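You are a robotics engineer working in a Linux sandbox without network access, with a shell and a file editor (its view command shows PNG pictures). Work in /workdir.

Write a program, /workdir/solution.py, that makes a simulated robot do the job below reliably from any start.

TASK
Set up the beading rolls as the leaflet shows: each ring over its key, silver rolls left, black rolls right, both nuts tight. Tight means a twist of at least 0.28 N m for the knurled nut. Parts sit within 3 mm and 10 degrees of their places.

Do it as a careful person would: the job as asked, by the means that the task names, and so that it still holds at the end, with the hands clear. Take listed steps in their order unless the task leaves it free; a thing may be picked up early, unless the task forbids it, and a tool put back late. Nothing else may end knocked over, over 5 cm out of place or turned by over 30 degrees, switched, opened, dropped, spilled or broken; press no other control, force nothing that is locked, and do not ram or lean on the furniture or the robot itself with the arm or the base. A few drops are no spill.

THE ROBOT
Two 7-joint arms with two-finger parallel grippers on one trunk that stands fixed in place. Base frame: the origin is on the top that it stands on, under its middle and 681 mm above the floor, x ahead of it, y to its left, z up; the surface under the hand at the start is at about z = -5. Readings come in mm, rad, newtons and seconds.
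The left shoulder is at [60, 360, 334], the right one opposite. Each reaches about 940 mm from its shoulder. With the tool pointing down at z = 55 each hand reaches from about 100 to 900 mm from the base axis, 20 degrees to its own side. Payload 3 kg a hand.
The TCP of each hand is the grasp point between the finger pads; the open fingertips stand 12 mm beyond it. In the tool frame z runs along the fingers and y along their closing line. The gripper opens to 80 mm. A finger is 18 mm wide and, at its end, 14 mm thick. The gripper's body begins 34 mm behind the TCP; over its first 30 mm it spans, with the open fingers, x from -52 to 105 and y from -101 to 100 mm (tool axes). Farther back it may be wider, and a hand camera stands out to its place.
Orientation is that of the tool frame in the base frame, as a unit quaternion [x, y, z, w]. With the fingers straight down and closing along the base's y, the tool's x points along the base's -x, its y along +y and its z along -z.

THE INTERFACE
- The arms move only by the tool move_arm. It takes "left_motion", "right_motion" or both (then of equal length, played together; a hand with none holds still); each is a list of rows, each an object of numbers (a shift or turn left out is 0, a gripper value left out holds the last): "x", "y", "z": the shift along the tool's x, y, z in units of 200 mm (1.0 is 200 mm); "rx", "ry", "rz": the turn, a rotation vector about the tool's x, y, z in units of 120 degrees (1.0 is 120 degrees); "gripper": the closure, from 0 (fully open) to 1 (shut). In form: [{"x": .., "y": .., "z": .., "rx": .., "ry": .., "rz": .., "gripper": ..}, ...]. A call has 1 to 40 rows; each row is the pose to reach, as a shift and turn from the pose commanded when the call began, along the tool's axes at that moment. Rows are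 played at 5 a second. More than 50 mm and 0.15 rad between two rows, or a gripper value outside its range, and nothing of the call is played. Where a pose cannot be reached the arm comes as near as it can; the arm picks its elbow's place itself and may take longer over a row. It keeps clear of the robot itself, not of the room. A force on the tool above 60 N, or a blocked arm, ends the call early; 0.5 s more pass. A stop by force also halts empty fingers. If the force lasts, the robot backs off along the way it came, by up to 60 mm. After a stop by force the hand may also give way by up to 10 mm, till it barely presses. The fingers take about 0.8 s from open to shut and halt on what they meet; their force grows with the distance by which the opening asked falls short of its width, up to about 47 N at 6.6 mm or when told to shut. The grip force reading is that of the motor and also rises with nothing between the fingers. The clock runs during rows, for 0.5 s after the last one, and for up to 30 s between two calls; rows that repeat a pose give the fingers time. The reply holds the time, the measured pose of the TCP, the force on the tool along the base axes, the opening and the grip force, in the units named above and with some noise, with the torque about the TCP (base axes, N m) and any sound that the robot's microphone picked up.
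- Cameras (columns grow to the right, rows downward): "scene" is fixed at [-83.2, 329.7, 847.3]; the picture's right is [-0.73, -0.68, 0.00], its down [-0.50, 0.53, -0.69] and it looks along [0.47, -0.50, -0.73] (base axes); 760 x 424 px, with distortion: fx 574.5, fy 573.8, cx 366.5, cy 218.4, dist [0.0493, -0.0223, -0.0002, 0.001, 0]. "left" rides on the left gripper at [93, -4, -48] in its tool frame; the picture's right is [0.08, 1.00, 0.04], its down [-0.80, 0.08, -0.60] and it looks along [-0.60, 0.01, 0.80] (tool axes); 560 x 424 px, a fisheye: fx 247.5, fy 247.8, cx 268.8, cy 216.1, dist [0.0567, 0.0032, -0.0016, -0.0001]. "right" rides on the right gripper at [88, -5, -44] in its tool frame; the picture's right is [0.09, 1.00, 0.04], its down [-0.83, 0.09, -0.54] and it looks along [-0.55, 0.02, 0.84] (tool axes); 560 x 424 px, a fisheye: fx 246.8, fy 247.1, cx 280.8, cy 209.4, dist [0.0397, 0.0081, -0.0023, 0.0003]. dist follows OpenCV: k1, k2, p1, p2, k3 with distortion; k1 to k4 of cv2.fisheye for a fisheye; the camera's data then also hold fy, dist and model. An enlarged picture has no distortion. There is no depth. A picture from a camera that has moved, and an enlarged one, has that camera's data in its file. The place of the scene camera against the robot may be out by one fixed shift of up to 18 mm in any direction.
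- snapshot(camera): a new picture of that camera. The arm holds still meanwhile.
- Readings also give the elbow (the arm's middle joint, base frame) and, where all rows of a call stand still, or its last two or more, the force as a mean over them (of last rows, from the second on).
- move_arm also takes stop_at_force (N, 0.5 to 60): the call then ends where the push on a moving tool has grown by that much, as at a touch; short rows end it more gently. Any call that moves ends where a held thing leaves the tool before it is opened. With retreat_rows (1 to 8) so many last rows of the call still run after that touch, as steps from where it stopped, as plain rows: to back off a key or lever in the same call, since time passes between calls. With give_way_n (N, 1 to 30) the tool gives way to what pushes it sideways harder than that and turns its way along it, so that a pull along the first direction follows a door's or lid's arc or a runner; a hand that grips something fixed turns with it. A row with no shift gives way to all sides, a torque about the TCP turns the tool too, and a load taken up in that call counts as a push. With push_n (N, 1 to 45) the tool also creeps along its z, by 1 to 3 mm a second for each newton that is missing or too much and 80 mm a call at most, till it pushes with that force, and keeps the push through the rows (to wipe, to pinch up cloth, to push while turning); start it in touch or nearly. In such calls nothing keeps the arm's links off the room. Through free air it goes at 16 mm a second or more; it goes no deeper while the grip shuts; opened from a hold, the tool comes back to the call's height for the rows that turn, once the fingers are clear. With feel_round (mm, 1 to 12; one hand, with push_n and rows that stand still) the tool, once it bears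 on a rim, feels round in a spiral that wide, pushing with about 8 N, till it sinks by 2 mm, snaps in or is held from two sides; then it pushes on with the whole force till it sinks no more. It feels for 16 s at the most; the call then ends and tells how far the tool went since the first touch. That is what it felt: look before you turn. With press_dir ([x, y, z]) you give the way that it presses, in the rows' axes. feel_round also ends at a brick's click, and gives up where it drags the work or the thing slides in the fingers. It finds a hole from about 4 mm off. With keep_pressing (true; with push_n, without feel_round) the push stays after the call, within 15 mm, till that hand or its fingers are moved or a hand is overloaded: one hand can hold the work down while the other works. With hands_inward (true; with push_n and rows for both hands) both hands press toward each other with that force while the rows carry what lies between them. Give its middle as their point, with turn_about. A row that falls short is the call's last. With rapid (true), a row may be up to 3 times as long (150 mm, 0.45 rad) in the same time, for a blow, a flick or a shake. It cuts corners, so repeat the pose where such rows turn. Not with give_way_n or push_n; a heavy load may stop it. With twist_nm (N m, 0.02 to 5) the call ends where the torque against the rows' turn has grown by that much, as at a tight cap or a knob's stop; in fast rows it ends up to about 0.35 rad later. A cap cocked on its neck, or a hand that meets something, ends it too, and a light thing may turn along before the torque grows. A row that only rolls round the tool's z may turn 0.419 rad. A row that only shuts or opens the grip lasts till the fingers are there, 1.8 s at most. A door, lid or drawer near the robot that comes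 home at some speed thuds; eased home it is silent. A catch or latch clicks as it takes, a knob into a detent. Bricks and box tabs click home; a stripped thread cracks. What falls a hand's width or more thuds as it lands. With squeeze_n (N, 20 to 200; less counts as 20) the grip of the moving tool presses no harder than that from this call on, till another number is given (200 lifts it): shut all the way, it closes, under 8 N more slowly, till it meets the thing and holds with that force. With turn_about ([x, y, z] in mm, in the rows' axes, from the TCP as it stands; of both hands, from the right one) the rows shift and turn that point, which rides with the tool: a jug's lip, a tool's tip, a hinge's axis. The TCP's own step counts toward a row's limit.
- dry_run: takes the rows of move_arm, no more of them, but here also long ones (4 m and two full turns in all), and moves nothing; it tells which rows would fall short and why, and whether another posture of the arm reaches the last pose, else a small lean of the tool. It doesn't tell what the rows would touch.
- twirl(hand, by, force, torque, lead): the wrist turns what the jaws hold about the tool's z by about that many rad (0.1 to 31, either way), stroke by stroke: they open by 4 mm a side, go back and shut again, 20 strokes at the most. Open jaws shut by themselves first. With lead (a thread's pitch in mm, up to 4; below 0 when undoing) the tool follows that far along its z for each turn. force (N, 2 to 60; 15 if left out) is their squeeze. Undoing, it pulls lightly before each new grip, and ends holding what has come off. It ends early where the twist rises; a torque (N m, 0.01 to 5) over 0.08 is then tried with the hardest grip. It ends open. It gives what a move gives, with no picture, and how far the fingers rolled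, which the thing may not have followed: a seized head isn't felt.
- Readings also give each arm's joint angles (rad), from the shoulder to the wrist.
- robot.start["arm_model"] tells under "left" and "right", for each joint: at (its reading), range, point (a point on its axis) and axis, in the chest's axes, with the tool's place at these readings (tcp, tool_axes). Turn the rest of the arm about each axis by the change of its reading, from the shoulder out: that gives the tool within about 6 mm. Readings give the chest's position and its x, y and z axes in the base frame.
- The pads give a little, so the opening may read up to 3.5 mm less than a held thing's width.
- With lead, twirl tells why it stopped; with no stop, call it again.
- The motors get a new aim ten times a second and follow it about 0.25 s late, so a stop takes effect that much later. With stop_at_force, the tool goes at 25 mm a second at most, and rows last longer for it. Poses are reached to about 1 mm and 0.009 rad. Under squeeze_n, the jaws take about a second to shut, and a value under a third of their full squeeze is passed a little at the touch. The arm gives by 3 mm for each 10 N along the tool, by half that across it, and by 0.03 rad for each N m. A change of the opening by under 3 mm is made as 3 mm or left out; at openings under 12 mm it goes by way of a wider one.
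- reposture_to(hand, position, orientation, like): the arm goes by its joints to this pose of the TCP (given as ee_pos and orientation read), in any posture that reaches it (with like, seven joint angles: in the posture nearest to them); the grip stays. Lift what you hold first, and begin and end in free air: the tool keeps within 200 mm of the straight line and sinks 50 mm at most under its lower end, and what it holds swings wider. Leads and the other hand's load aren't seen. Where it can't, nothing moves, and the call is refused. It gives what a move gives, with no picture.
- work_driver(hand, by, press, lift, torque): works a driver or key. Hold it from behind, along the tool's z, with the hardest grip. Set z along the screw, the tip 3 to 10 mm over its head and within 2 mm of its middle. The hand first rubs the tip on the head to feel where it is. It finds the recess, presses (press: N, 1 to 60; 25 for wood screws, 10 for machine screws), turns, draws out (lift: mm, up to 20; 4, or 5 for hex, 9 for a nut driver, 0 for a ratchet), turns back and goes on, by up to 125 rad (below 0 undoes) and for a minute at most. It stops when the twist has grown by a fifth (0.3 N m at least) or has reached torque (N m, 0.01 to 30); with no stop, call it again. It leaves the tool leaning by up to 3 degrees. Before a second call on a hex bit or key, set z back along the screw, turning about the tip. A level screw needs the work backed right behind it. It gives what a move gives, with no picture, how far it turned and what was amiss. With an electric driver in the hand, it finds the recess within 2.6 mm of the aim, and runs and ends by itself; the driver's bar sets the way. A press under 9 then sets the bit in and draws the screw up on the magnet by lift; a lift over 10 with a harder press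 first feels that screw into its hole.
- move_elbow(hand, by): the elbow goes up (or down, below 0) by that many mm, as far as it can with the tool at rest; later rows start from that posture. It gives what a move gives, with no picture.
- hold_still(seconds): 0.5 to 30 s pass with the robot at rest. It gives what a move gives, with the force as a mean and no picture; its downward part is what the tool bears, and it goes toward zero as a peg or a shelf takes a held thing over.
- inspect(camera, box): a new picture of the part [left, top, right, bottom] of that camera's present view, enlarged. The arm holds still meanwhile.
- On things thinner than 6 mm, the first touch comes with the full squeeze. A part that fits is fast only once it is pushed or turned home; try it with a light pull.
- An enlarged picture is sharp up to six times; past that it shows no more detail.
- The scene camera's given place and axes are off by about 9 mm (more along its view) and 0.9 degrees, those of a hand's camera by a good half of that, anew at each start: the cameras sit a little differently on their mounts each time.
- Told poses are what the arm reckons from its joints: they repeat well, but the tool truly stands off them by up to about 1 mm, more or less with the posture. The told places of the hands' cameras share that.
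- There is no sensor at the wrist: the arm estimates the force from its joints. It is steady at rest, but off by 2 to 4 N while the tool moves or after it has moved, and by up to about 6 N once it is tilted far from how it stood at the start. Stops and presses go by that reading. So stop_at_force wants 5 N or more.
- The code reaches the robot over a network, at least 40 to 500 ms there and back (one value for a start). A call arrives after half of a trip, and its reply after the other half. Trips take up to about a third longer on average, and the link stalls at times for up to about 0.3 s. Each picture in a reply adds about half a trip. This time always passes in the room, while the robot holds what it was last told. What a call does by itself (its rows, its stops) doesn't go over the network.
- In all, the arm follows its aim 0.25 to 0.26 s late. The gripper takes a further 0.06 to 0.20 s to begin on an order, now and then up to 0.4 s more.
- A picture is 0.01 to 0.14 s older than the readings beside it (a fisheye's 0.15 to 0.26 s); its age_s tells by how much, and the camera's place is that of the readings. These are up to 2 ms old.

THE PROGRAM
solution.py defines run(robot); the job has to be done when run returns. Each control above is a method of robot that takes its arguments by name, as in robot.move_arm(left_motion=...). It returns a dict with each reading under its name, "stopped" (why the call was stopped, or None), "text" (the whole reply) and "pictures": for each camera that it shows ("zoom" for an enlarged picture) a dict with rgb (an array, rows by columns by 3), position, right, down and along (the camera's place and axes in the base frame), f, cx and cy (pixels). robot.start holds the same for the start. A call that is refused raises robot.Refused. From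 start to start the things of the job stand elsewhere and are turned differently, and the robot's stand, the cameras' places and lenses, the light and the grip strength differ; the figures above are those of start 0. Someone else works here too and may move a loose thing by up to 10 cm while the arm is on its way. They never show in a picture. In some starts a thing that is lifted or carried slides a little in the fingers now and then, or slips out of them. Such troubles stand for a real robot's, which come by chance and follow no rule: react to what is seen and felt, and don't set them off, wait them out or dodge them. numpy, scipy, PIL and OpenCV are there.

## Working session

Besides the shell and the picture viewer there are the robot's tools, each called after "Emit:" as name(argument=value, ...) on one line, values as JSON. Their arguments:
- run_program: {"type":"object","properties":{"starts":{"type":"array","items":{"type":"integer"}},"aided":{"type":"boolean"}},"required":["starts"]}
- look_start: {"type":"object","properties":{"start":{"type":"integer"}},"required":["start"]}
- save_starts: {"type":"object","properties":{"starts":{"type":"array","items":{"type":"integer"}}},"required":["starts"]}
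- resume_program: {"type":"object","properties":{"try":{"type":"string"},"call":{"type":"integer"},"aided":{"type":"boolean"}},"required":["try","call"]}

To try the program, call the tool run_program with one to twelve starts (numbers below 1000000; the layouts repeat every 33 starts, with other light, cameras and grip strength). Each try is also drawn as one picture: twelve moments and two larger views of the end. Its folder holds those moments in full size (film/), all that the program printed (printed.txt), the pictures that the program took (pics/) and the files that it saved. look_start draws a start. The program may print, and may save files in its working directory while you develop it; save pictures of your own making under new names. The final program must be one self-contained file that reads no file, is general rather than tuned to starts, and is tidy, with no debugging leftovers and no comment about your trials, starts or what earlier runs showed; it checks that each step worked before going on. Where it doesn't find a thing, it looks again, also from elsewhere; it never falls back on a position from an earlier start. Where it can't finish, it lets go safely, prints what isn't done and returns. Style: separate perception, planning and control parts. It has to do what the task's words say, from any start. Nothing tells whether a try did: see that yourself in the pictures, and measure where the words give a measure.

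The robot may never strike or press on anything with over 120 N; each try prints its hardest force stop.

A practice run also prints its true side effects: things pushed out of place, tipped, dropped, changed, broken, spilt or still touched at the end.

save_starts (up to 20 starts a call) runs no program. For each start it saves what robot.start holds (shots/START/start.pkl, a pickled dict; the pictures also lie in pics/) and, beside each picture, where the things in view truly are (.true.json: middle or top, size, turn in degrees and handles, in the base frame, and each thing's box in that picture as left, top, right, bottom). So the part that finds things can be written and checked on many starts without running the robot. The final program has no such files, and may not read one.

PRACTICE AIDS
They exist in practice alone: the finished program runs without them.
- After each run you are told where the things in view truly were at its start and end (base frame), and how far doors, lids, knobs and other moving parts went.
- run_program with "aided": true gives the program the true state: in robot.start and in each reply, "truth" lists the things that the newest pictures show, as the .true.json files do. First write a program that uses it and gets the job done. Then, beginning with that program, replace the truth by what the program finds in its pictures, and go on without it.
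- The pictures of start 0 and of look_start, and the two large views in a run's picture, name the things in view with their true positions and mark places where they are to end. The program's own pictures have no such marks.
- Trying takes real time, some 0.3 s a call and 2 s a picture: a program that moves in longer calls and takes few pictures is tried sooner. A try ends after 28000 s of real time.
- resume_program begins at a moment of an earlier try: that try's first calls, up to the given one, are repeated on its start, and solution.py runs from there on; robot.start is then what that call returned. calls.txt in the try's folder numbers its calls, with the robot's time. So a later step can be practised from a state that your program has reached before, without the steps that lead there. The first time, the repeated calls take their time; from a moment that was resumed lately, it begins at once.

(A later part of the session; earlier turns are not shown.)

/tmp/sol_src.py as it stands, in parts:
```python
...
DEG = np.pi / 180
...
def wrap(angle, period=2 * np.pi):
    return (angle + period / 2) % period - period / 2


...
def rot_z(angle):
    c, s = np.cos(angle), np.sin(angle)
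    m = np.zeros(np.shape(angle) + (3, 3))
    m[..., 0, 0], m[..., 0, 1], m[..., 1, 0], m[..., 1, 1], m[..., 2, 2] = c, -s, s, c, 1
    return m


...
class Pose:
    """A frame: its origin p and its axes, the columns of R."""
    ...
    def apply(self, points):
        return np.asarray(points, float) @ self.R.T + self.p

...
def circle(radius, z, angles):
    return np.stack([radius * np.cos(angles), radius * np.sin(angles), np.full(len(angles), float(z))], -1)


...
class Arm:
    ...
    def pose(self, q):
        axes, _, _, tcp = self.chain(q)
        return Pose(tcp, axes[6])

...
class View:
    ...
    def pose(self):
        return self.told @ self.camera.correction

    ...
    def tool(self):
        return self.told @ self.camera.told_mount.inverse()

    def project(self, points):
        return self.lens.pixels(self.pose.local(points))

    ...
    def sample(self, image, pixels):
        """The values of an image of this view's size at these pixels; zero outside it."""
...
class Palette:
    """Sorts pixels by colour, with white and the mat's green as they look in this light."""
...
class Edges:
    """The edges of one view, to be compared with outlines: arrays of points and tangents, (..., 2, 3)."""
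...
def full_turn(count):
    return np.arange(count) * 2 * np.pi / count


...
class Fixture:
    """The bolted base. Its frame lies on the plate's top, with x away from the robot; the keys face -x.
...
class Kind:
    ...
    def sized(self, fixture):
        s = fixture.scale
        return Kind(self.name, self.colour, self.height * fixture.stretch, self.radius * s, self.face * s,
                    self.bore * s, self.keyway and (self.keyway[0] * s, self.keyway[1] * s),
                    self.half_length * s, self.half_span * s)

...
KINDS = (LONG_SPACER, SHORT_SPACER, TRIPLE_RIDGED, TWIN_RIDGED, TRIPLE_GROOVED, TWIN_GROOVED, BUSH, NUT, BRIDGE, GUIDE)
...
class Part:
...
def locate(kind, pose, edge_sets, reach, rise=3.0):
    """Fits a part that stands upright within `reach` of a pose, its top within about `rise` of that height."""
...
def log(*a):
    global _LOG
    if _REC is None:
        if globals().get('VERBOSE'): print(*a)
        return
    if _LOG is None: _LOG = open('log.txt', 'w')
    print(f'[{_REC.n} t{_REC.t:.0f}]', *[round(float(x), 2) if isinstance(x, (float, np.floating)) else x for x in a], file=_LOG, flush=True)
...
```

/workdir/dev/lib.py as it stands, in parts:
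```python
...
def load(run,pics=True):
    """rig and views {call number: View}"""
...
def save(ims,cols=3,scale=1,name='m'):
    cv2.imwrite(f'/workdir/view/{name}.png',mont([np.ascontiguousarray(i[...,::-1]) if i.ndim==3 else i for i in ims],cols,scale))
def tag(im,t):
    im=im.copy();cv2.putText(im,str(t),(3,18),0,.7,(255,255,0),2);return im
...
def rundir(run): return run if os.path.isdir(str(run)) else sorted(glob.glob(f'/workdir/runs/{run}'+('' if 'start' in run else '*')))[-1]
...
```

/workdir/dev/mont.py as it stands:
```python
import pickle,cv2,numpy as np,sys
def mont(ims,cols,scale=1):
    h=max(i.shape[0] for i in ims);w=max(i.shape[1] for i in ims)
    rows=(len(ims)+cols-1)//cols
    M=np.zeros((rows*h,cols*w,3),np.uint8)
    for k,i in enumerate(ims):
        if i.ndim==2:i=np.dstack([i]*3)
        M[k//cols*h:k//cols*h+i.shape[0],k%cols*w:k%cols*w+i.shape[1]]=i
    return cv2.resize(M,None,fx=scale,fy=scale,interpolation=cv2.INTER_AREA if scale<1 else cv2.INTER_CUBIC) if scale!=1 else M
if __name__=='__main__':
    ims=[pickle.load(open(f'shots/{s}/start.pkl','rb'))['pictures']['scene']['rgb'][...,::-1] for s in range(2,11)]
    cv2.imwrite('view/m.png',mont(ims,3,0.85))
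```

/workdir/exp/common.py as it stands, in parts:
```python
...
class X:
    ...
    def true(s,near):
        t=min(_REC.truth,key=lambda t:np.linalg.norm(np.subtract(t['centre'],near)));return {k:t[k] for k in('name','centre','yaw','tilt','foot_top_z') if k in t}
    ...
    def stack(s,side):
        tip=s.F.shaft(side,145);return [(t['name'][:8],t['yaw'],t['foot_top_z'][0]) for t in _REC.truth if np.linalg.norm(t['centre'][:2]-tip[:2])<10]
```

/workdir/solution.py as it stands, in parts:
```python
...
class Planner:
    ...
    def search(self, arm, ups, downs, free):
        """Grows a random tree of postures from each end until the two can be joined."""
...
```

```bash
cd /workdir && cat src/60_scout.py src/95_dev.py dev/lib.py dev/t6.py dev/build.py exp/closeups.py
```

```text
# ======================================================================================
# The job: looking round
# ======================================================================================

class Scout:
    """Takes the pictures from which the base, the parts and the room are known."""

    EYE_HEIGHT = 550.0
    ROW_STEP = 240.0

    def __init__(self, mover, room):
        self.mover, self.rig, self.room = mover, mover.rig, room
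        self.palette = self.fixture = None
        self.false_places = []

    def look_down(self, x, y, hands=HANDS, height=EYE_HEIGHT):
        """A wide view of the bench from over a place, or from as near to it as the walls allow."""
        eye = np.array([x, y, height])
        for normal, offset in self.room.walls:
            eye -= normal * max(eye @ normal + 90 - offset, 0)
        inward = unit(np.array([350, 0, height]) - eye + 1e-3)
        return self.mover.look_from([eye + step * inward for step in (0, 35, 70)], eye * [1, 1, 0], 0.7 * height, hands)

    def look_over(self, stations, hands):
        return list(filter(None, (self.look_down(x, y, hands) for x, y in stations)))

    def look_at_base(self, plate, hand):
        """Views of the base from all round, with the hand turned many ways."""
        target, views = plate.pose.p + 55 * UP, []
        behind = 140 if hand == "right" else -140
        for bearing, lean, yaw in ((180, 32, 0), (110, 25, -70), (250, 25, 70), (0, 18, behind), (180, 8, 0)):
            eyes = [target + distance * rot_z((bearing + off) * DEG) @ rot_y(share * lean * DEG) @ UP
                    for distance in (270, 330, 400) for share in (1, 0.6) for off in (0, -25, 25)]
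            views.append(self.mover.look_from(eyes, target, 125, [hand], (yaw + about(30, 15)) * DEG))
        return list(filter(None, views))

    def map_room(self, views, yaw):
        for view in views:
            self.room.carve(view, self.palette)
        self.room.find_walls(yaw)
        self.room.update()

    def sweep(self, hand, side):
        """Views of the near half of one side of the bench."""
        return self.look_over([(440, side * 370), (230, side * 400), (190, side * 130), (440, side * 120)], [hand])

    def sweep_outskirts(self, yaw):
        """Views along the far edge and of the right end, as far as the bench turns out to reach."""
        views, y = [], -370.0
        while self.room.distance_to_walls(np.array([300, y, 0])) > 220 and y > -800:
            y -= self.ROW_STEP
            row = self.look_over([(190, y), (440, y)], ["right"])
            self.map_room(row, yaw)
            views += row
        for y in np.arange(y, 400, self.ROW_STEP):
            views += self.look_over([(630, y)], ["right" if y < 0 else "left"])
        return views

    def survey(self):
        """Finds and measures the base, calibrates the cameras on it and maps the room. Returns the views."""
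        for hand in HANDS:
            pose = self.rig.pose(hand)
            self.rig.move(hand, pose.shifted([-30, 0, max(ALOFT + 30 - pose.p[2], 30)]), step=40)
            self.mover.planner.note_resting(hand)
        views = self.sweep("left", LEFT) + self.sweep("right", RIGHT)
        self.palette = Palette(views)
        plate = find_plate(views, self.palette)
        self.map_room(views, plate.pose.yaw if plate else 0.0)
        outskirts = self.sweep_outskirts(plate.pose.yaw if plate else 0.0)
        views += outskirts
        plate = find_plate(views, self.palette)
        if plate is None:
            raise Trouble("the base is not on the bench")
        self.map_room(outskirts, plate.pose.yaw)
        views += self.look_at_base(plate, "left") + self.look_at_base(plate, "right")
        self.fixture = calibrate(plate, [view for view in views if seen_in(view, plate.pose.p)], self.palette)
        self.room.add_fixture(self.fixture)
        self.room.forget_views()
        return views

    def take_stock(self, views, wanted, x_range=(-60, 780), y_range=(-1050, 640)):
        """Adds to the room's loose parts what the views show of the wanted kinds that are not yet known."""
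        families = {kind.family for kind in wanted}
        kinds = [kind.sized(self.fixture) for kind in KINDS if kind.family in families]
        for part in PartFinder(views, self.palette, self.fixture).find(kinds, x_range, y_range):
            family = part.kind.family
            lacking = sum(k.family == family for k in wanted) - sum(p.kind.family == family for p in self.room.loose)
            known = any(other.solid.distance_in_plan(part.pose.p) < 4 for other in self.room.loose + self.false_places)
            log('stock', part.kind.name, part.pose.p, part.pose.yaw / DEG, part.quality, part.info, lacking > 0 and not known) #dev
            if lacking > 0 and not known:
                self.room.loose.append(part)
        self.map_room(views, self.fixture.pose.yaw)

import pickle as _pk, time as _time, traceback as _tb
np.set_printoptions(precision=2, suppress=True, linewidth=200)
_LOG = None
_REC = None
def log(*a):
    global _LOG
    if _REC is None:
        if globals().get('VERBOSE'): print(*a)
        return
    if _LOG is None: _LOG = open('log.txt', 'w')
    print(f'[{_REC.n} t{_REC.t:.0f}]', *[round(float(x), 2) if isinstance(x, (float, np.floating)) else x for x in a], file=_LOG, flush=True)
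class Recorder:
    def __init__(s, robot):
        global _REC
        s._r = robot; s.start = robot.start; s.Refused = robot.Refused; s.n = 0; s.t = 0; s.truth = robot.start.get('truth')
        s.f = open('rec.pkl', 'wb'); s.dump('start', {}, robot.start); _REC = s
    def dump(s, name, kw, r):
        r = dict(r); r['pictures'] = {c: {k: (v if k != 'rgb' else cv2.imencode('.png', v)[1]) for k, v in p.items()} for c, p in r.get('pictures', {}).items()}
        _pk.dump((s.n, name, kw, r), s.f); s.f.flush()
    def __getattr__(s, name):
        def f(**kw):
            s.n += 1
            try: r = getattr(s._r, name)(**kw)
            except s.Refused as e:
                log('REFUSED', name, e); s.dump(name, kw, {'refused': str(e)}); raise
            s.t = r.get('t', s.t); s.truth = r.get('truth', s.truth); s.dump(name, kw, r)
            extra = {k: v for k, v in r.items() if not k.startswith(('left_', 'right_', 'chest', 'head', 'left joints', 'right joints')) and k not in ('t', 'text', 'pictures', 'truth', 'stops so far') and not k.startswith(('stopped ', 'hardest press')) and v}
            if extra.get('stopped'): extra['stopped'] = extra['stopped'].split('; the commanded')[0]
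            if extra and name != 'inspect': log('   ', name, extra)
            return r
        return f
if 'run' in globals():
    _run = run
    def run(robot):
        t = _time.time(); _run(Recorder(robot)); log('real', _time.time() - t, 'cpu', _time.process_time())
import sys,glob,pickle,json,os
sys.path.insert(0,'/workdir/dev')
from build import source
from mont import mont
open('/tmp/sol_src.py','w').write(source())
exec(compile(source(),'/tmp/sol_src.py','exec'))
def records(run,pics=True):
    if not os.path.isdir(str(run)): run=sorted(glob.glob(f'/workdir/runs/{run}*'))[-1]
    f=open(run+'/rec.pkl','rb')
    while True:
        try: n,name,kw,r=pickle.load(f)
        except Exception: return
        if pics is True or n==0 or (pics and n in pics):
            for p in r.get('pictures',{}).values(): p['rgb']=cv2.imdecode(p['rgb'],1)
        yield n,name,kw,r
class _R: pass
def load(run,pics=True):
    """rig and views {call number: View}"""
    views={}
    for n,name,kw,r in records(run,pics):
        if name=='start': R=_R();R.start=r;rig=Rig(R)
        elif name=='inspect' and 'refused' not in r and kw['camera']!='scene' and (pics is True or n in pics):
            v=View(r['pictures']['zoom'],rig.cameras[kw['camera']],rig.opening(kw['camera']));v.hand=kw['camera'];v.n=n;v.truth=r.get('truth');v.q={h:rig.joints(h) for h in HANDS};views[n]=v
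        else: rig.readings.update(r)
    return rig,views
def truth(s):
    T={}
    for ss in (s%33,s%33+33):
      for f in glob.glob(f'/workdir/shots/{ss}/pics/000_*.true.json'):
        for t in json.load(open(f))['things']: T[(t['name'],tuple(t['centre']))]=t
    return list(T.values())
def save(ims,cols=3,scale=1,name='m'):
    cv2.imwrite(f'/workdir/view/{name}.png',mont([np.ascontiguousarray(i[...,::-1]) if i.ndim==3 else i for i in ims],cols,scale))
def tag(im,t):
    im=im.copy();cv2.putText(im,str(t),(3,18),0,.7,(255,255,0),2);return im
def dots(im,px,c=(255,0,0),r=1):
    for u in np.reshape(px,(-1,2)):
        if np.abs(u).max()<3000: cv2.circle(im,(int(round(u[0]*16)),int(round(u[1]*16))),int(r*16),c,-1,cv2.LINE_AA,4)
    return im
def calibrated(run):
    rig,V=load(run);V=list(V.values());pal=Palette(V[:9])
    if not os.path.exists(run+'/cal.pkl'):
        F=find_plate(V[:9],pal);F=calibrate(F,[v for v in V[:-2] if seen_in(v,F.pose.p)],pal)
        pickle.dump((F.pose.p,F.pose.R,F.scale,F.stretch,{h:(c.correction.p,c.correction.R) for h,c in rig.cameras.items()}),open(run+'/cal.pkl','wb'))
    p,R,s,k,C=pickle.load(open(run+'/cal.pkl','rb'))
    for h in C: rig.cameras[h].correction=Pose(*C[h]);rig.cameras[h].doubt=1.5
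    for v in V: v.open=None
    return rig,V,pal,Fixture(Pose(p,R),s,k)
def roommap(room,T=(),z=3):
    H=room.heights[::-1,::-1];im=cv2.applyColorMap(np.clip(H*255/320,0,255).astype(np.uint8),cv2.COLORMAP_TURBO)[...,::-1].copy();im[H<0]=235
    im=cv2.resize(im,None,fx=z,fy=z,interpolation=0)
    px=lambda P:((np.array(H.shape)-.5-(np.array(P)[...,:2]-room.LOW[:2])/room.CELL)*z)[...,::-1]
    for t in T:
        c=np.array([(1,1),(1,-1),(-1,-1),(-1,1)])*np.array(t['size'][:2])/2@rot_z(t['yaw']*DEG)[:2,:2].T+t['centre'][:2]
        cv2.polylines(im,[px(c).round().astype(np.int32)],True,(0,0,0),1)
    for n,o in room.walls: d=np.cross(n,UP);cv2.line(im,*[tuple(px(n*o+k*d).astype(int).tolist()) for k in(-1500,1500)],(255,0,255),1)
    return im
def rundir(run): return run if os.path.isdir(str(run)) else sorted(glob.glob(f'/workdir/runs/{run}'+('' if 'start' in run else '*')))[-1]
def world(run):
    """rig, views, scout, grip planner as they were after the survey (parts from the log)"""
    import re
    run=rundir(run);rig,V=load(run);L=open(run+'/log.txt').read();n=int(re.search(r'\[(\d+) t\d+\] survey done',L)[1]);S=[v for k,v in V.items() if k<=n];pal=Palette(S[:8])
    p,R,s,k,C=pickle.load(open(run+'/cal.pkl','rb'))
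    for h in C: rig.cameras[h].correction=Pose(*C[h]);rig.cameras[h].doubt=1.5
    F=Fixture(Pose(p,R),s,k);room=Room([a.shoulder for a in rig.arms.values()]);pl=Planner(rig.arms,room,rig.joints);sc=Scout(Mover(rig,pl),room);sc.fixture=F;sc.palette=pal;room.add_fixture(F)
    K={k.name:k.sized(F) for k in KINDS};sc.K=K;sc.S=S
    for m in re.finditer(r'\[%d t\d+\] stock ([a-z ]+) \[(.*?)\] (\S+) .*True'%n,L): room.loose.append(Part(K[m[1]],Pose([float(x) for x in m[2].split()],rot_z(float(m[3])*DEG))))
    sc.map_room(S,F.pose.yaw)
    return rig,V,sc,GripPlanner(pl)
def calls(run,a,b):
    for n,name,kw,r in records(rundir(run),False):
        if a<=n<=b:
            h=kw.get('hand') or kw.get('camera') or ('left' if 'left_motion' in kw else 'right')
            print(n,name[:7],h,np.array(kw['like']) if 'like' in kw else '',np.round(kw['position']) if 'like' in kw else '','->',np.array(r.get(h+'_joint angles',[])),np.round(r.get(h+'_ee_pos',[])),r.get('refused') or (r.get('stopped') or '')[:90])
exec(open('/workdir/dev/lib.py').read())
import time
class Fake:
    """kinematic stand-in for travel tests"""
    class Refused(Exception): pass
    def __init__(s,rig): s.rig=rig;s.hops=s.rows=0
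    def rep(s,h,q):
        P=s.rig.arms[h].pose(q);return {h+'_joint angles':q,h+'_ee_pos':P.p,h+'_orientation':Rotation.from_matrix(P.R).as_quat(),'stopped':None}
    def reposture_to(s,hand,like,**k): s.hops+=1;return s.rep(hand,np.array(like))
    def move_arm(s,**k):
        h='left' if 'left_motion' in k else 'right';q=s.rig.joints(h);last=s.rig.aim[h]
        for w in k[h+'_motion']:
            s.rows+=1;d=np.array([w.get(a,0) for a in('x','y','z','rx','ry','rz')])*([200]*3+[120*DEG]*3);P=s.rig.aim[h]@Pose(d[:3],from_rotvec(d[3:]))
            for f in(.5,1): T=last.toward(P,f);q=s.rig.arms[h].follow(q,T.p,T.R)
            last=P
        return s.rep(h,q)
for run in sys.argv[1:]:
    rig,V,sc,gp=world(run);mv=sc.mover;room=sc.room;f=rig.robot=Fake(rig);seats=leaflet_seats(sc.fixture)
    for h in HANDS: rig.hop(h,PARKED);mv.park(h);rig.readings[h+'_gripper_width']=55
    for seat in seats:
        part=next((p for p in room.loose if p.kind==seat.kind),None) or next(p for p in room.loose if p.kind.family==seat.kind.family);t=time.time();a=gp.direct(part,seat);d=a is not None;a=a or gp.fetch(part)
        out=f'{seat.name:26s} {part.pose.p[:2].round()} direct {d} '
        if a:
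            try:
                f.hops=f.rows=0;mv.approach(a);out+=f'{a.hand} cost {a.cost:.1f} go: hops {f.hops} rows {f.rows} ';room.loose.remove(part);grip=part.pose.inverse()@a.tool
                mv.loads[a.hand]=part_balls(part.kind,grip.inverse());b=gp.fittings(a.hand,seat,[grip])[0] if d else gp.staging(a.hand,part.kind,grip,seat)
                f.hops=f.rows=0;mv.approach(b);out+=f'carry: hops {f.hops} rows {f.rows} {"" if d else b.tool.p.round()}'
            except Exception as e: out+=repr(e)
            mv.loads[a.hand]=np.zeros((0,4))
        if part in room.loose: room.loose.remove(part)
        room.mounted.append(Part(seat.kind,seat.pose));print(out,'%.1fs'%(time.time()-t))
import glob,sys
def source(final=False,extra=None):
    out=''
    for f in sorted(glob.glob('/workdir/src/*.py')):
        if final and f.endswith('_dev.py'): continue
        for l in open(f):
            if final and l.rstrip().endswith('#dev'): continue
            out+=l
    if extra: out+='\n'+open(extra).read()
    return out.rstrip()+'\n'
if __name__=='__main__':
    a=sys.argv[1] if len(sys.argv)>1 else None
    s=source(a=='final',a if a and a!='final' else None);compile(s,'solution.py','exec')
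    open('/workdir/solution.py','w').write(s);print('built',s.count('\n'),'lines')
def run(robot):
    robot=Recorder(robot);rig=Rig(robot);room=Room([a.shoulder for a in rig.arms.values()]);pl=Planner(rig.arms,room,rig.joints);mv=Mover(rig,pl);sc=Scout(mv,room);gp=GripPlanner(pl)
    views=sc.survey();F=sc.fixture;log('survey done',len(views),F.pose.p,F.scale,F.stretch,_time.process_time());seats=leaflet_seats(F)
    sc.take_stock(views,[s.kind for s in seats]);log('stock',_time.process_time())
    _pk.dump((F.pose.p,F.pose.R,F.scale,F.stretch,{h:(c.correction.p,c.correction.R) for h,c in rig.cameras.items()}),open('cal.pkl','wb'))
    L=F.pose.apply([270,30,100]);mv.look_from([L+[-260,dy,260] for dy in(0,60,-60,120)],L,230);log('leaflet')
    for part in list(room.loose):
        seat=next(s for s in seats if s.kind==part.kind);t=_time.process_time();a=gp.direct(part,seat);d=a is not None;a=a or gp.fetch(part)
        log('PART',part.kind.name,part.pose.p,'direct',d,a and (a.hand,round(a.cost,2),a.posture,round(180-a.tool.tilt/DEG)),_time.process_time()-t)
        if not a: continue
        try: mv.travel(a.hand,a.posture)
        except Blocked as e: log(e);continue
        r=max(part.kind.radius,part.kind.half_length)+16;c=part.pose.p-UP*part.kind.height/3
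        rig.look(a.hand,c,r);rig.move(a.hand,a.tool.raised(30));rig.look(a.hand,c,r);rig.move(a.hand,a.tool.raised(70))
    for h in HANDS:
        for name,P in (('tip',F.shaft(LEFT,145)),('plate',F.point(-58,0,0)),('bench',gp.free_spots(seats[0].kind)[0]-UP*seats[0].kind.height)):
            tools=[Pose(P+12*UP,tool_axes(F.pose.yaw+y)) for y in ([0] if name=='plate' else full_turn(12))]
            a=cheapest(gp.descents(h,tools,150 if name=='plate' else 60,None if name!='bench' else 0))
            if not a: continue
            try: mv.travel(h,a.posture)
            except Blocked as e: log(e);continue
            rig.set_opening(h,0);rig.move(h,a.tool.raised(6));s=rig.move(h,a.tool.raised(-6),step=.7,stop_at_force=6);log('TOUCH',h,name,bool(s),rig.pose(h).p-a.tool.p,rig.pose(h).p[2]-12,rig.force(h));rig.move(h,a.tool.raised(150 if name=='plate' else 60))
```

View /workdir/start0/pics/000_scene.png

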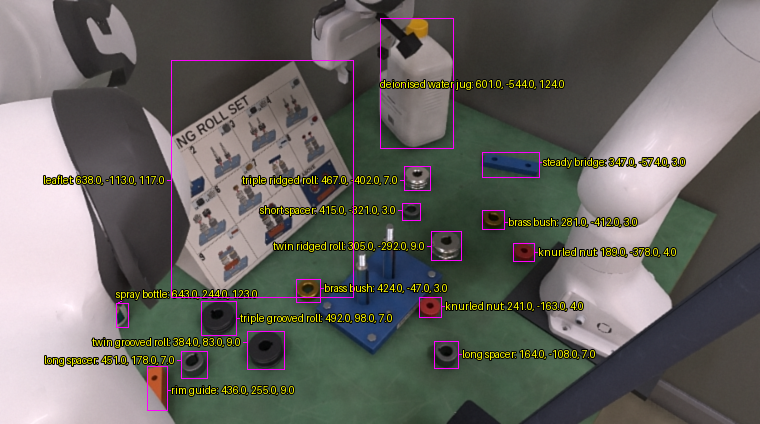

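```bash
cd /workdir && cat > /tmp/a.py <<'E'
exec(open('/workdir/dev/lib.py').read())
import re
ims=[]
for s in (1,2,8,28):
    run=rundir(f'012_start{s}');L=open(run+'/log.txt').read();n=int(re.search(r'\[(\d+) t\d+\] leaflet',L)[1])
    rig,V=load(run,[n]);ims+= [tag(v.rgb,s) for v in V.values()];print(s,[v.rgb.shape for v in V.values()])
save(ims,2,1.5)
E
python3 /tmp/a.py; cat exp/common.py exp/ring2.py; ls shots/0 shots/0/pics; python3 -c "
import json;print(json.dumps(json.load(open('shots/0/pics/000_scene.true.json')))[:2500])"
```

```text
1 [(560, 560, 3)]
2 [(560, 560, 3)]
8 [(560, 560, 3)]
28 [(560, 560, 3)]
CAL={1: ([327.062, -231.2187, 20.8271], [[0.9944524, -0.1051875, 0.0], [0.1051875, 0.9944524, 0.0], [0.0, 0.0, 1.0]], 1.0142080622153522, 1.1453408246710166, {'left': ([-3.7959, 0.7993, 0.596], [[0.9999665, -0.0025976, 0.0077658], [0.0026235, 0.999991, -0.0033283], [-0.0077571, 0.0033485, 0.9999643]]), 'right': ([6.445, 0.82, 12.0544], [[0.9999547, 0.0058195, 0.0075284], [-0.0058566, 0.9999708, 0.0049146], [-0.0074996, -0.0049584, 0.9999596]])}), 2: ([288.5497, -126.0552, 18.5474], [[0.9995127, -0.031214, 0.0], [0.031214, 0.9995127, 0.0], [0.0, 0.0, 1.0]], 0.9022183918091714, 0.9650771107997214, {'left': ([-4.5248, 1.9421, 3.9125], [[0.9999704, 0.0076168, 0.0011064], [-0.0076142, 0.9999684, -0.0022819], [-0.0011237, 0.0022734, 0.9999968]]), 'right': ([0.7767, 2.336, -0.5157], [[0.9999404, 0.0076823, -0.0077555], [-0.0077101, 0.9999639, -0.0035594], [0.0077279, 0.003619, 0.9999636]])}), 8: ([334.6258, -450.9571, 21.1694], [[0.9993347, -0.0364716, 0.0], [0.0364716, 0.9993347, 0.0], [0.0, 0.0, 1.0]], 1.0604173407582858, 0.9852527153608731, {'left': ([-3.6749, -2.0926, -10.1762], [[0.9999981, 0.0006427, -0.001828], [-0.0006367, 0.9999944, 0.0032831], [0.0018301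, -0.003282, 0.9999929]]), 'right': ([-3.7059, 5.8581, 4.7974], [[0.9999863, 0.0031319, -0.004197], [-0.0031255, 0.9999939, 0.0015412], [0.0042018, -0.001528, 0.99999]])}), 28: ([267.0761, 1.6572, 14.9562], [[0.9999998, 0.0006839, 0.0], [-0.0006839, 0.9999998, 0.0], [0.0, 0.0, 1.0]], 0.9408177803525808, 0.8928055247395338, {'left': ([-2.7408, -0.2004, 7.8544], [[0.9999827, -0.0011522, 0.0057641], [0.0011421, 0.9999978, 0.0017516], [-0.0057661, -0.001745, 0.9999819]]), 'right': ([0.8581, 2.9659, -4.5599], [[0.9999893, 0.0026165, -0.0038243], [-0.0026055, 0.9999924, 0.0028904], [0.0038318, -0.0028804, 0.9999885]])})}
class Room0:
    def __init__(s,F): s.solids=[Solid((F.pose.p[0]+400,0),305,0,(200,2000)),Solid(F.pose.p[:2],F.shaft(1,145)[2],0,(40,70)),Solid((400,-1620),2000,0,(2000,1000)),Solid((1730,0),2000,0,(1000,2000))]
    def distance(s,P,ignore=()): return np.minimum.reduce([x.distance(P) for x in s.solids]+[P[...,2]-30])
PARK=np.array([0,-0.6,0,1.6,0,1.7,0.])
class X:
    def __init__(s,robot,start):
        s.robot=robot=Recorder(robot);s.rig=rig=Rig(robot);p,R,sc,k,C=CAL[start];s.F=Fixture(Pose(p,R),sc,k)
        for h in C: rig.cameras[h].correction=Pose(*C[h]);rig.cameras[h].doubt=1.5
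        s.pl=Planner(rig.arms,Room0(s.F),rig.joints);s.balls=np.r_[HAND_BALLS,finger_balls(80)]
    def go(s,h,q):
        for w in s.pl.route(h,q,s.balls): s.rig.hop(h,w)
    def to(s,h,pose,then=()):
        q,c=s.pl.best_postures(h,pose.p[None],pose.R[None],[(t.p[None],t.R[None]) for t in then]);log('to',pose.p,c,q[0]);s.go(h,q[0])
    def true(s,near):
        t=min(_REC.truth,key=lambda t:np.linalg.norm(np.subtract(t['centre'],near)));return {k:t[k] for k in('name','centre','yaw','tilt','foot_top_z') if k in t}
    def plan(s,c,top,pyaw,goal,gyaw,yaws,ignore=()):
        best=None
        for h in HANDS:
            o=HANDS[h=='left'];s.pl.joints_of=lambda k:PARK if k==o else s.rig.joints(k)
            n=len(yaws);p=np.tile([*c,top],(n,1)).astype(float);R=tool_axes(pyaw+yaws);g=np.tile(goal,(n,1));Rg=tool_axes(gyaw+yaws)
            q1,c1=s.pl.best_postures(h,p+70*UP,R,[(p,R)]);q2,c2=s.pl.best_postures(h,g+25*UP,Rg,[(g-60*UP,Rg)])
            hb=place_balls(HAND_BALLS,p+30*UP,R);gap=(s.pl.distance(h,hb)-HAND_BALLS[:,3]).min(-1)
            cost=c1+c2+(gap<10)*100;i=cost.argmin()
            if best is None or cost[i]<best[0]: best=(cost[i],h,Pose(p[i],R[i]),Pose(g[i],Rg[i]),q1[i],q2[i])
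        s.pl.joints_of=s.rig.joints;log('plan',best[0],best[1],best[4],best[5])
        o=HANDS[best[1]=='left']
        if np.abs(s.rig.joints(o)-PARK).max()>.1: s.go(o,PARK)
        return best[1:]
    def stack(s,side):
        tip=s.F.shaft(side,145);return [(t['name'][:8],t['yaw'],t['foot_top_z'][0]) for t in _REC.truth if np.linalg.norm(t['centre'][:2]-tip[:2])<10]
def run(robot):
    x=X(robot,2);rig=x.rig;F=x.F
    for hh in HANDS: rig.move(hh,rig.pose(hh).shifted([-30,0,100]),step=45)
    for c,top,H,yaw,side,err,push in [((412,-183),24,25,-89,RIGHT,7,1),((467,209),24,25,119,LEFT,7,0),((367,-249),24,25,-152,LEFT,-11,1),((478,141),24,25,113,RIGHT,-11,0),
        ((266,-300),14,15,-80,LEFT,4,1),((129,-68),14,15,-30,RIGHT,0,0),((417,69),28,29,-130,LEFT,0,1),((178,-193),28,29,-50,RIGHT,0,1),((301,128),14,15,128,LEFT,0,1),((235,-517),14,15,-130,RIGHT,0,1)]:
        tip=F.shaft(side,145)
        h,g,a,q1,q2=x.plan(c,top+2,(yaw-90)*DEG,tip+UP*(H+8),F.pose.yaw+np.pi+err*DEG,full_turn(36))
        x.go(h,q1);rig.set_opening(h,80);rig.look(h,g.p,45)
        rig.move(h,g);log('grip',rig.set_opening(h,0),rig.force(h),rig.pose(h).p-g.p)
        rig.move(h,g.raised(70));rig.look(h,rig.pose(h).p,35);log(x.true(rig.pose(h).p),rig.pose(h).p)
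        x.go(h,q2);rig.rest();rig.look(h,tip+UP*25,60);rig.move(h,a)
        b=Pose(tip-UP*31,a.R) if push else Pose(F.shaft(side,109)+UP*(H+2),a.R)
        log('insert',err,push,bool(rig.move(h,b,step=5,stop_at_force=8)),rig.pose(h).p-b.p,rig.force(h),'bottom nominal',(rig.pose(h).p[2]-H-2-F.pose.p[2])/F.stretch)
        rig.look(h,rig.pose(h).p,45);log(x.true(rig.pose(h).p))
        rig.set_opening(h,rig.opening(h)+8)
        rig.move(h,a.raised(40));rig.look(h,F.shaft(side,70),90);log('END',x.stack(side))
    mid=F.shaft(0,145)
    h,g,a,q1,q2=x.plan((413,-463),14,-144*DEG,mid+UP*21,F.pose.yaw+np.pi/2,np.array([0,np.pi]))
    x.go(h,q1);rig.set_opening(h,80);rig.look(h,g.p,80);rig.move(h,g);log('grip',rig.set_opening(h,0),rig.force(h),rig.pose(h).p-g.p)
    rig.move(h,g.raised(70));rig.look(h,rig.pose(h).p,80);log(x.true(rig.pose(h).p),rig.pose(h).p)
    x.go(h,q2);rig.rest();rig.look(h,mid+UP*25,90);rig.move(h,a);rig.look(h,mid+UP*15,80);b=Pose(F.shaft(0,127),a.R)
    log('insert',bool(rig.move(h,b,step=3,stop_at_force=8)),rig.pose(h).p-b.p,rig.force(h));rig.look(h,rig.pose(h).p,80);log(x.true(rig.pose(h).p))
    rig.set_opening(h,rig.opening(h)+8);rig.move(h,a.raised(40));rig.look(h,F.shaft(0,120),90);log(x.true(F.shaft(0,122)))
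    tip=F.shaft(RIGHT,145)
    h,g,a,q1,q2=x.plan((422,-327),14,0,tip+UP*21,0,full_turn(36))
    x.go(h,q1);rig.set_opening(h,80);rig.look(h,g.p,45);rig.move(h,g);log('grip',rig.set_opening(h,0),rig.force(h),rig.pose(h).p-g.p)
    rig.move(h,g.raised(70));rig.look(h,rig.pose(h).p,35);log(x.true(rig.pose(h).p),rig.pose(h).p)
    x.go(h,q2);rig.rest();rig.look(h,tip+UP*25,60);rig.move(h,a)
    log('touch',bool(rig.move(h,a.raised(-14),step=1.5,stop_at_force=6)),rig.pose(h).p-tip,rig.force(h));rig.look(h,rig.pose(h).p,45);log(x.true(rig.pose(h).p))
    for i in range(2):
        r=rig.call('twirl',hand=h,by=6.28,lead=2.0,force=20);log(r['text'].split('left_ee_pos')[0],r['text'].split('head pan')[-1],rig.pose(h).p-tip,rig.force(h),rig.torque(h))
        rig.look(h,rig.pose(h).p,45);log(x.true(rig.pose(h).p))
shots/0:
pics
start.pkl

shots/0/pics:
000_left.json
000_left.png
000_left.true.json
000_right.json
000_right.png
000_right.true.json
000_scene.json
000_scene.png
000_scene.true.json
{"time_s": 0.0, "things": [{"name": "long spacer", "centre": [451.0, 178.0, 7.0], "size": [35.0, 35.0, 24.0], "yaw": 20.0, "tilt": 0, "foot_top_z": [-5.0, 19.0], "box": [181, 351, 207, 378]}, {"name": "triple ridged roll", "centre": [467.0, -402.0, 7.0], "size": [52.0, 52.0, 24.0], "yaw": -20.0, "tilt": 0, "foot_top_z": [-5.0, 19.0], "box": [404, 166, 430, 190]}, {"name": "short spacer", "centre": [415.0, -321.0, 3.0], "size": [35.0, 35.0, 14.0], "yaw": 150.0, "tilt": 0, "foot_top_z": [-5.0, 10.0], "box": [402, 203, 420, 220]}, {"name": "twin ridged roll", "centre": [305.0, -292.0, 9.0], "size": [53.0, 53.0, 27.0], "yaw": 5.0, "tilt": 0, "foot_top_z": [-5.0, 23.0], "box": [431, 231, 461, 260]}, {"name": "brass bush", "centre": [281.0, -412.0, 3.0], "size": [39.0, 39.0, 14.0], "yaw": 80.0, "tilt":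 0, "foot_top_z": [-5.0, 10.0], "box": [482, 210, 504, 229]}, {"name": "long spacer", "centre": [164.0, -108.0, 7.0], "size": [35.0, 35.0, 24.0], "yaw": 125.0, "tilt": 0, "foot_top_z": [-5.0, 19.0], "box": [434, 341, 458, 368]}, {"name": "triple grooved roll", "centre": [492.0, 98.0, 7.0], "size": [54.0, 53.0, 24.0], "yaw": 103.0, "tilt": 0, "foot_top_z": [-5.0, 19.0], "box": [201, 301, 236, 335]}, {"name": "twin grooved roll", "centre": [384.0, 83.0, 9.0], "size": [54.0, 53.0, 27.0], "yaw": -33.0, "tilt": 0, "foot_top_z": [-5.0, 23.0], "box": [247, 331, 284, 369]}, {"name": "brass bush", "centre": [424.0, -47.0, 3.0], "size": [39.0, 39.0, 14.0], "yaw": -140.0, "tilt": 0, "foot_top_z": [-5.0, 10.0], "box": [296, 279, 320, 302]}, {"name": "steady bridge", "centre": [347.0, -574.0, 3.0], "size": [115.0, 32.0, 14.0], "yaw": 25.0, "tilt": 0, "foot_top_z": [-5.0, 10.0], "box": [482, 152, 539, 177]}, {"name": "rim guide", "centre": [436.0, 255.0, 9.0], "size": [109.0, 22.0, 27.0], "yaw": -34.0, "tilt": 0, "foot_top_z": [-5.0, 23.0], "box": [147, 366, 167, 410]}, {"name": "knurled nut", "centre": [241.0, -163.0, 4.0], "size": [36.0, 36.0, 16.0], "yaw": -114.0, "tilt": 0, "foot_top_z": [-5.0, 12.0], "box": [419, 297, 441, 317]}, {"name": "knurled nut", "centre": [189.0, -378.0, 4.0], "size": [36.0, 36.0, 16.0], "yaw": 69.0, "tilt": 0, "foot_top_z": [-5.0, 12.0], "box": [513, 243, 534, 261]}, {"name": "spray bottle", "centre": [643.0, 244.0, 123.0], "size": [105.0, 55.0, 255.0], "yaw": -114.0, "tilt": 0, "foot_top_z": [-5.0, 251.0], "box": [116, 303, 128, 327]}, {"name": "leaflet", "centre": [638.0, -113.0, 117.0], "size": [377.0, 179.0, 243.0], "yaw": -85.0, "tilt": 0, "fo
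```

View /workdir/view/m.png

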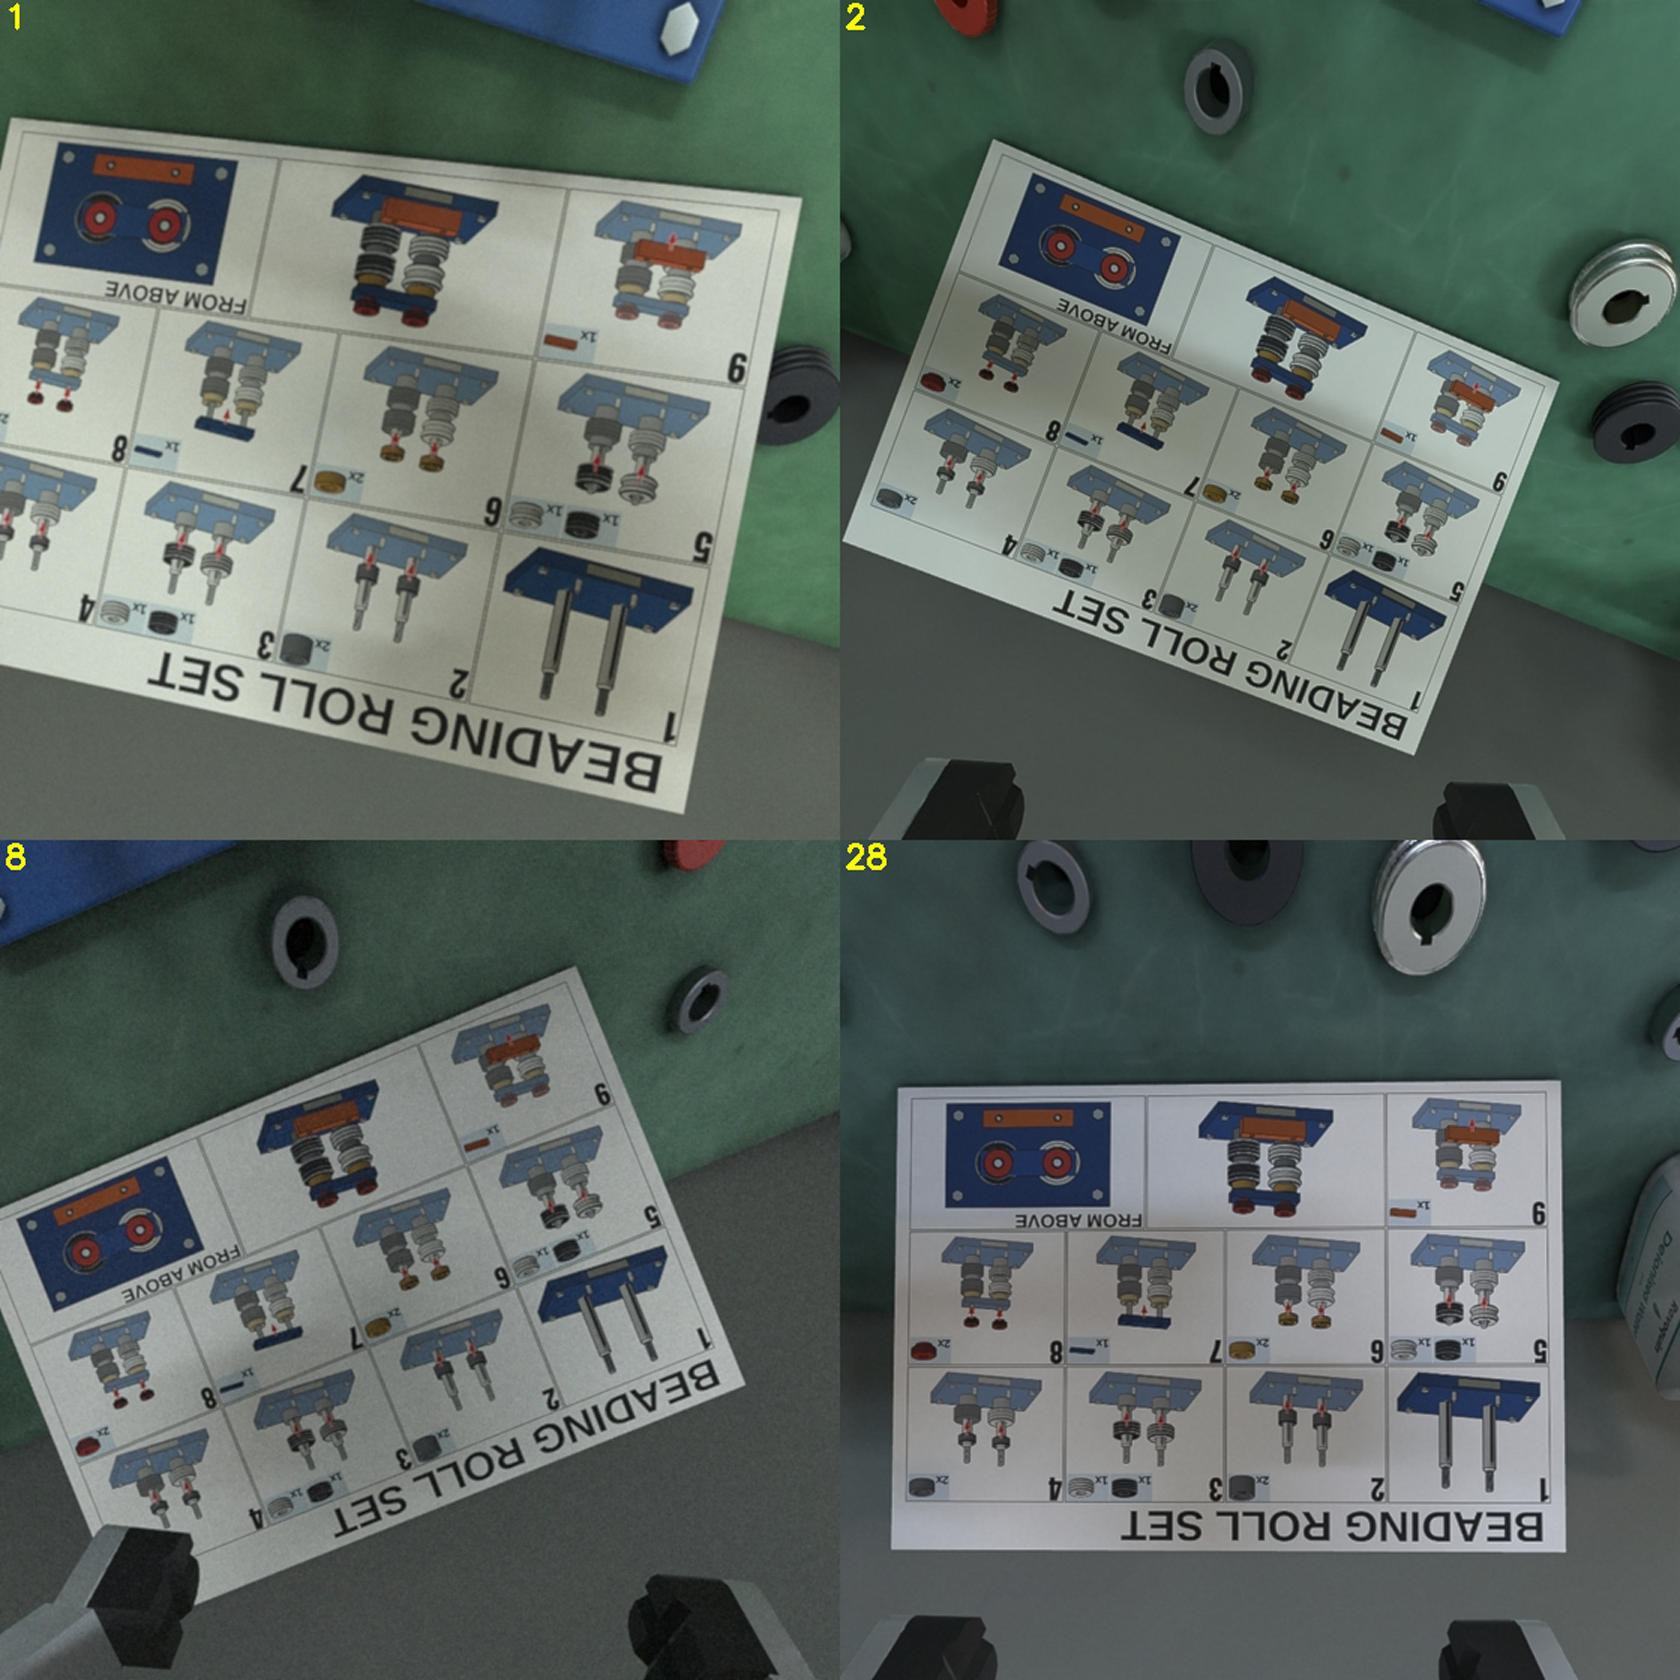

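```bash
cd /workdir && cat > dev/c1.py <<'E'
exec(open('/workdir/dev/lib.py').read())
import re
def closeups(s):
    run=rundir(f'012_start{s}');L=open(run+'/log.txt').read();n0=int(re.search(r'\[(\d+) t\d+\] leaflet',L)[1])
    rig,V=load(run);p,R,sc,k,C=pickle.load(open(run+'/cal.pkl','rb'));F=Fixture(Pose(p,R),sc,k);pal=Palette(list(V.values())[:8])
    for h in C: rig.cameras[h].correction=Pose(*C[h]);rig.cameras[h].doubt=1.5
    K={k.name:k.sized(F) for k in KINDS};W=[v for n,v in V.items() if n>n0];out=[]
    for a,b in zip(W[::2],W[1::2]):
        T=[t for t in b.truth if t['name'] in K];t=min(T,key=lambda t:np.linalg.norm(np.subtract(t['centre'],b.tool.p)[:2]))
        if np.linalg.norm(np.subtract(t['centre'],b.tool.p)[:2])>58: continue
        kd=K[t['name']];out.append((Part(kd,Pose([*t['centre'][:2],F.bench_z+kd.height],rot_z((t['yaw']-90*bool(kd.keyway))*DEG))),a,b,t))
    return rig,F,pal,out
if __name__=='__main__' and len(sys.argv)>1 and sys.argv[1].isdigit():
    rig,F,pal,O=closeups(int(sys.argv[1]))
    save([tag(a.rgb,p.kind.name) for p,a,b,t in O],5,0.5)
E
python3 dev/c1.py 28
```

```text
(no output)
```

View /workdir/view/m.png

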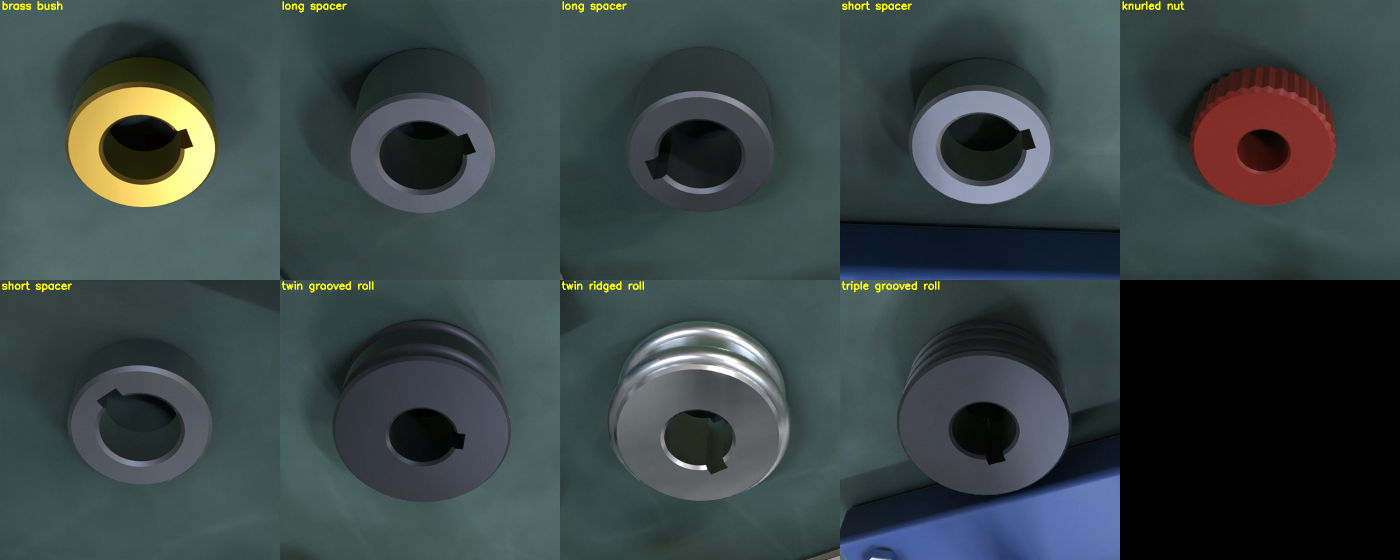

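```bash
cd /workdir && cat > dev/c2.py <<'E'
exec(open('/workdir/dev/c1.py').read())
import collections
D=collections.defaultdict(list);rs=np.arange(4,30,.1);ang=full_turn(360)
for s in (1,2,8,28):
    rig,F,pal,O=closeups(s)
    for p,a,b,t in O:
        E=[Edges(a,1.5),Edges(b,1.5)];q=locate(p.kind,p.pose,E,4)
        print(s,p.kind.name,(q.pose.p-p.pose.p),round(wrap(q.pose.yaw-p.pose.yaw,np.pi if p.kind.is_bar else 2*np.pi)/DEG,1),round(q.quality,2))
        if not p.kind.is_bar:
            P=q.pose.apply(np.stack([circle(r*F.scale,0,ang) for r in rs]));D[p.kind.family].append(a.sample(a.rgb,a.project(P)).astype(np.uint8))
ims=[]
for f,L in D.items():
    for im in L[::max(len(L)//4,1)][:4]:
        im=im.copy()
        for r in range(5,30): im[int(round((r-4)*10)),:(14 if r%5==0 else 5)]=(255,0,0)
        ims.append(im)
save(ims,4,1)
E
python3 dev/c2.py x
```

```text
1 brass bush [-1.73  1.85  0.7 ] 4.1 0.3
1 brass bush [-0.16  2.44  0.53] -4.7 0.24
1 long spacer [-0.19  0.91 -0.35] 0.1 0.41
1 long spacer [-0.77 -0.73 -0.8 ] -7.3 0.38
1 rim guide [-0.08 -0.43 -0.49] -0.0 0.87
1 twin grooved roll [ 1.14 -0.63 -0.21] -4.6 0.34
1 twin ridged roll [-0.35  0.45 -0.06] -0.4 0.13
1 knurled nut [-1.71  0.7   0.41] 0.0 0.32
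1 steady bridge [-0.17  0.07 -0.69] 0.4 0.68
1 knurled nut [-1.15  0.17 -1.27] 0.0 0.24
1 triple grooved roll [-0.94  0.91 -0.68] 1.1 0.39
1 triple ridged roll [-2.22  1.09  0.9 ] -3.4 0.31
2 brass bush [2.   0.5  0.28] 4.0 0.38
2 brass bush [-1.28 -1.5   0.33] 2.2 0.33
2 short spacer [ 0.04 -0.43 -0.83] -6.1 0.36
2 knurled nut [ 0.37  1.24 -1.13] 0.0 0.36
2 rim guide [-1.51  0.84 -1.01] -0.3 0.75
2 long spacer [-1.9  -0.44 -0.96] 4.1 0.37
2 short spacer [ 0.75 -0.17 -1.16] -5.9 0.34
2 steady bridge [ 0.68  1.16 -0.64] -0.2 0.72
2 long spacer [-1.03  1.27 -1.03] -0.4 0.4
2 twin grooved roll [-0.76  0.84 -0.04] 2.2 0.36
2 triple grooved roll [-2.27  1.51 -0.42] -2.7 0.37
2 twin ridged roll [-0.54  0.3  -0.91] 0.0 0.25
2 triple ridged roll [ 0.5   0.68 -0.66] 0.3 0.24
8 brass bush [1.69 0.87 0.72] -2.1 0.35
8 brass bush [0.84 1.77 1.23] 3.6 0.28
8 rim guide [ 0.04  0.34 -0.34] 0.1 0.89
8 long spacer [-0.88 -0.08  0.08] -2.3 0.45
8 short spacer [ 0.6   1.22 -0.7 ] 5.7 0.36
8 twin ridged roll [0.59 1.47 0.86] -2.5 0.32
8 knurled nut [ 0.5   0.86 -1.01] 0.0 0.35
8 short spacer [-0.03 -0.64 -0.66] -2.6 0.36
8 steady bridge [-0.15  0.54 -0.25] 0.3 0.67
8 twin grooved roll [-0.7   1.39 -0.  ] -4.0 0.36
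8 knurled nut [ 0.14  0.68 -0.7 ] 0.0 0.36
8 triple grooved roll [ 0.6  -0.01  0.19] -4.0 0.41
8 long spacer [-1.56  1.42  0.62] -0.1 0.26
8 triple ridged roll [0.05 1.3  0.65] 0.5 0.23
28 brass bush [ 1.1  -0.52  0.58] -4.2 0.35
28 long spacer [-1.17  0.12 -0.76] -3.9 0.37
28 long spacer [-1.26  0.7   0.3 ] 3.8 0.36
28 short spacer [-0.54  0.11 -1.  ] -3.1 0.35
28 knurled nut [-0.62  0.32 -0.21] 0.0 0.35
28 short spacer [-0.77  0.01 -0.56] 3.2 0.41
28 twin grooved roll [-0.8  -0.44 -0.08] -2.8 0.42
28 twin ridged roll [-1.38  1.35  0.89] -2.4 0.26
28 triple grooved roll [ 1.59 -0.77  0.69] -1.8 0.28
```

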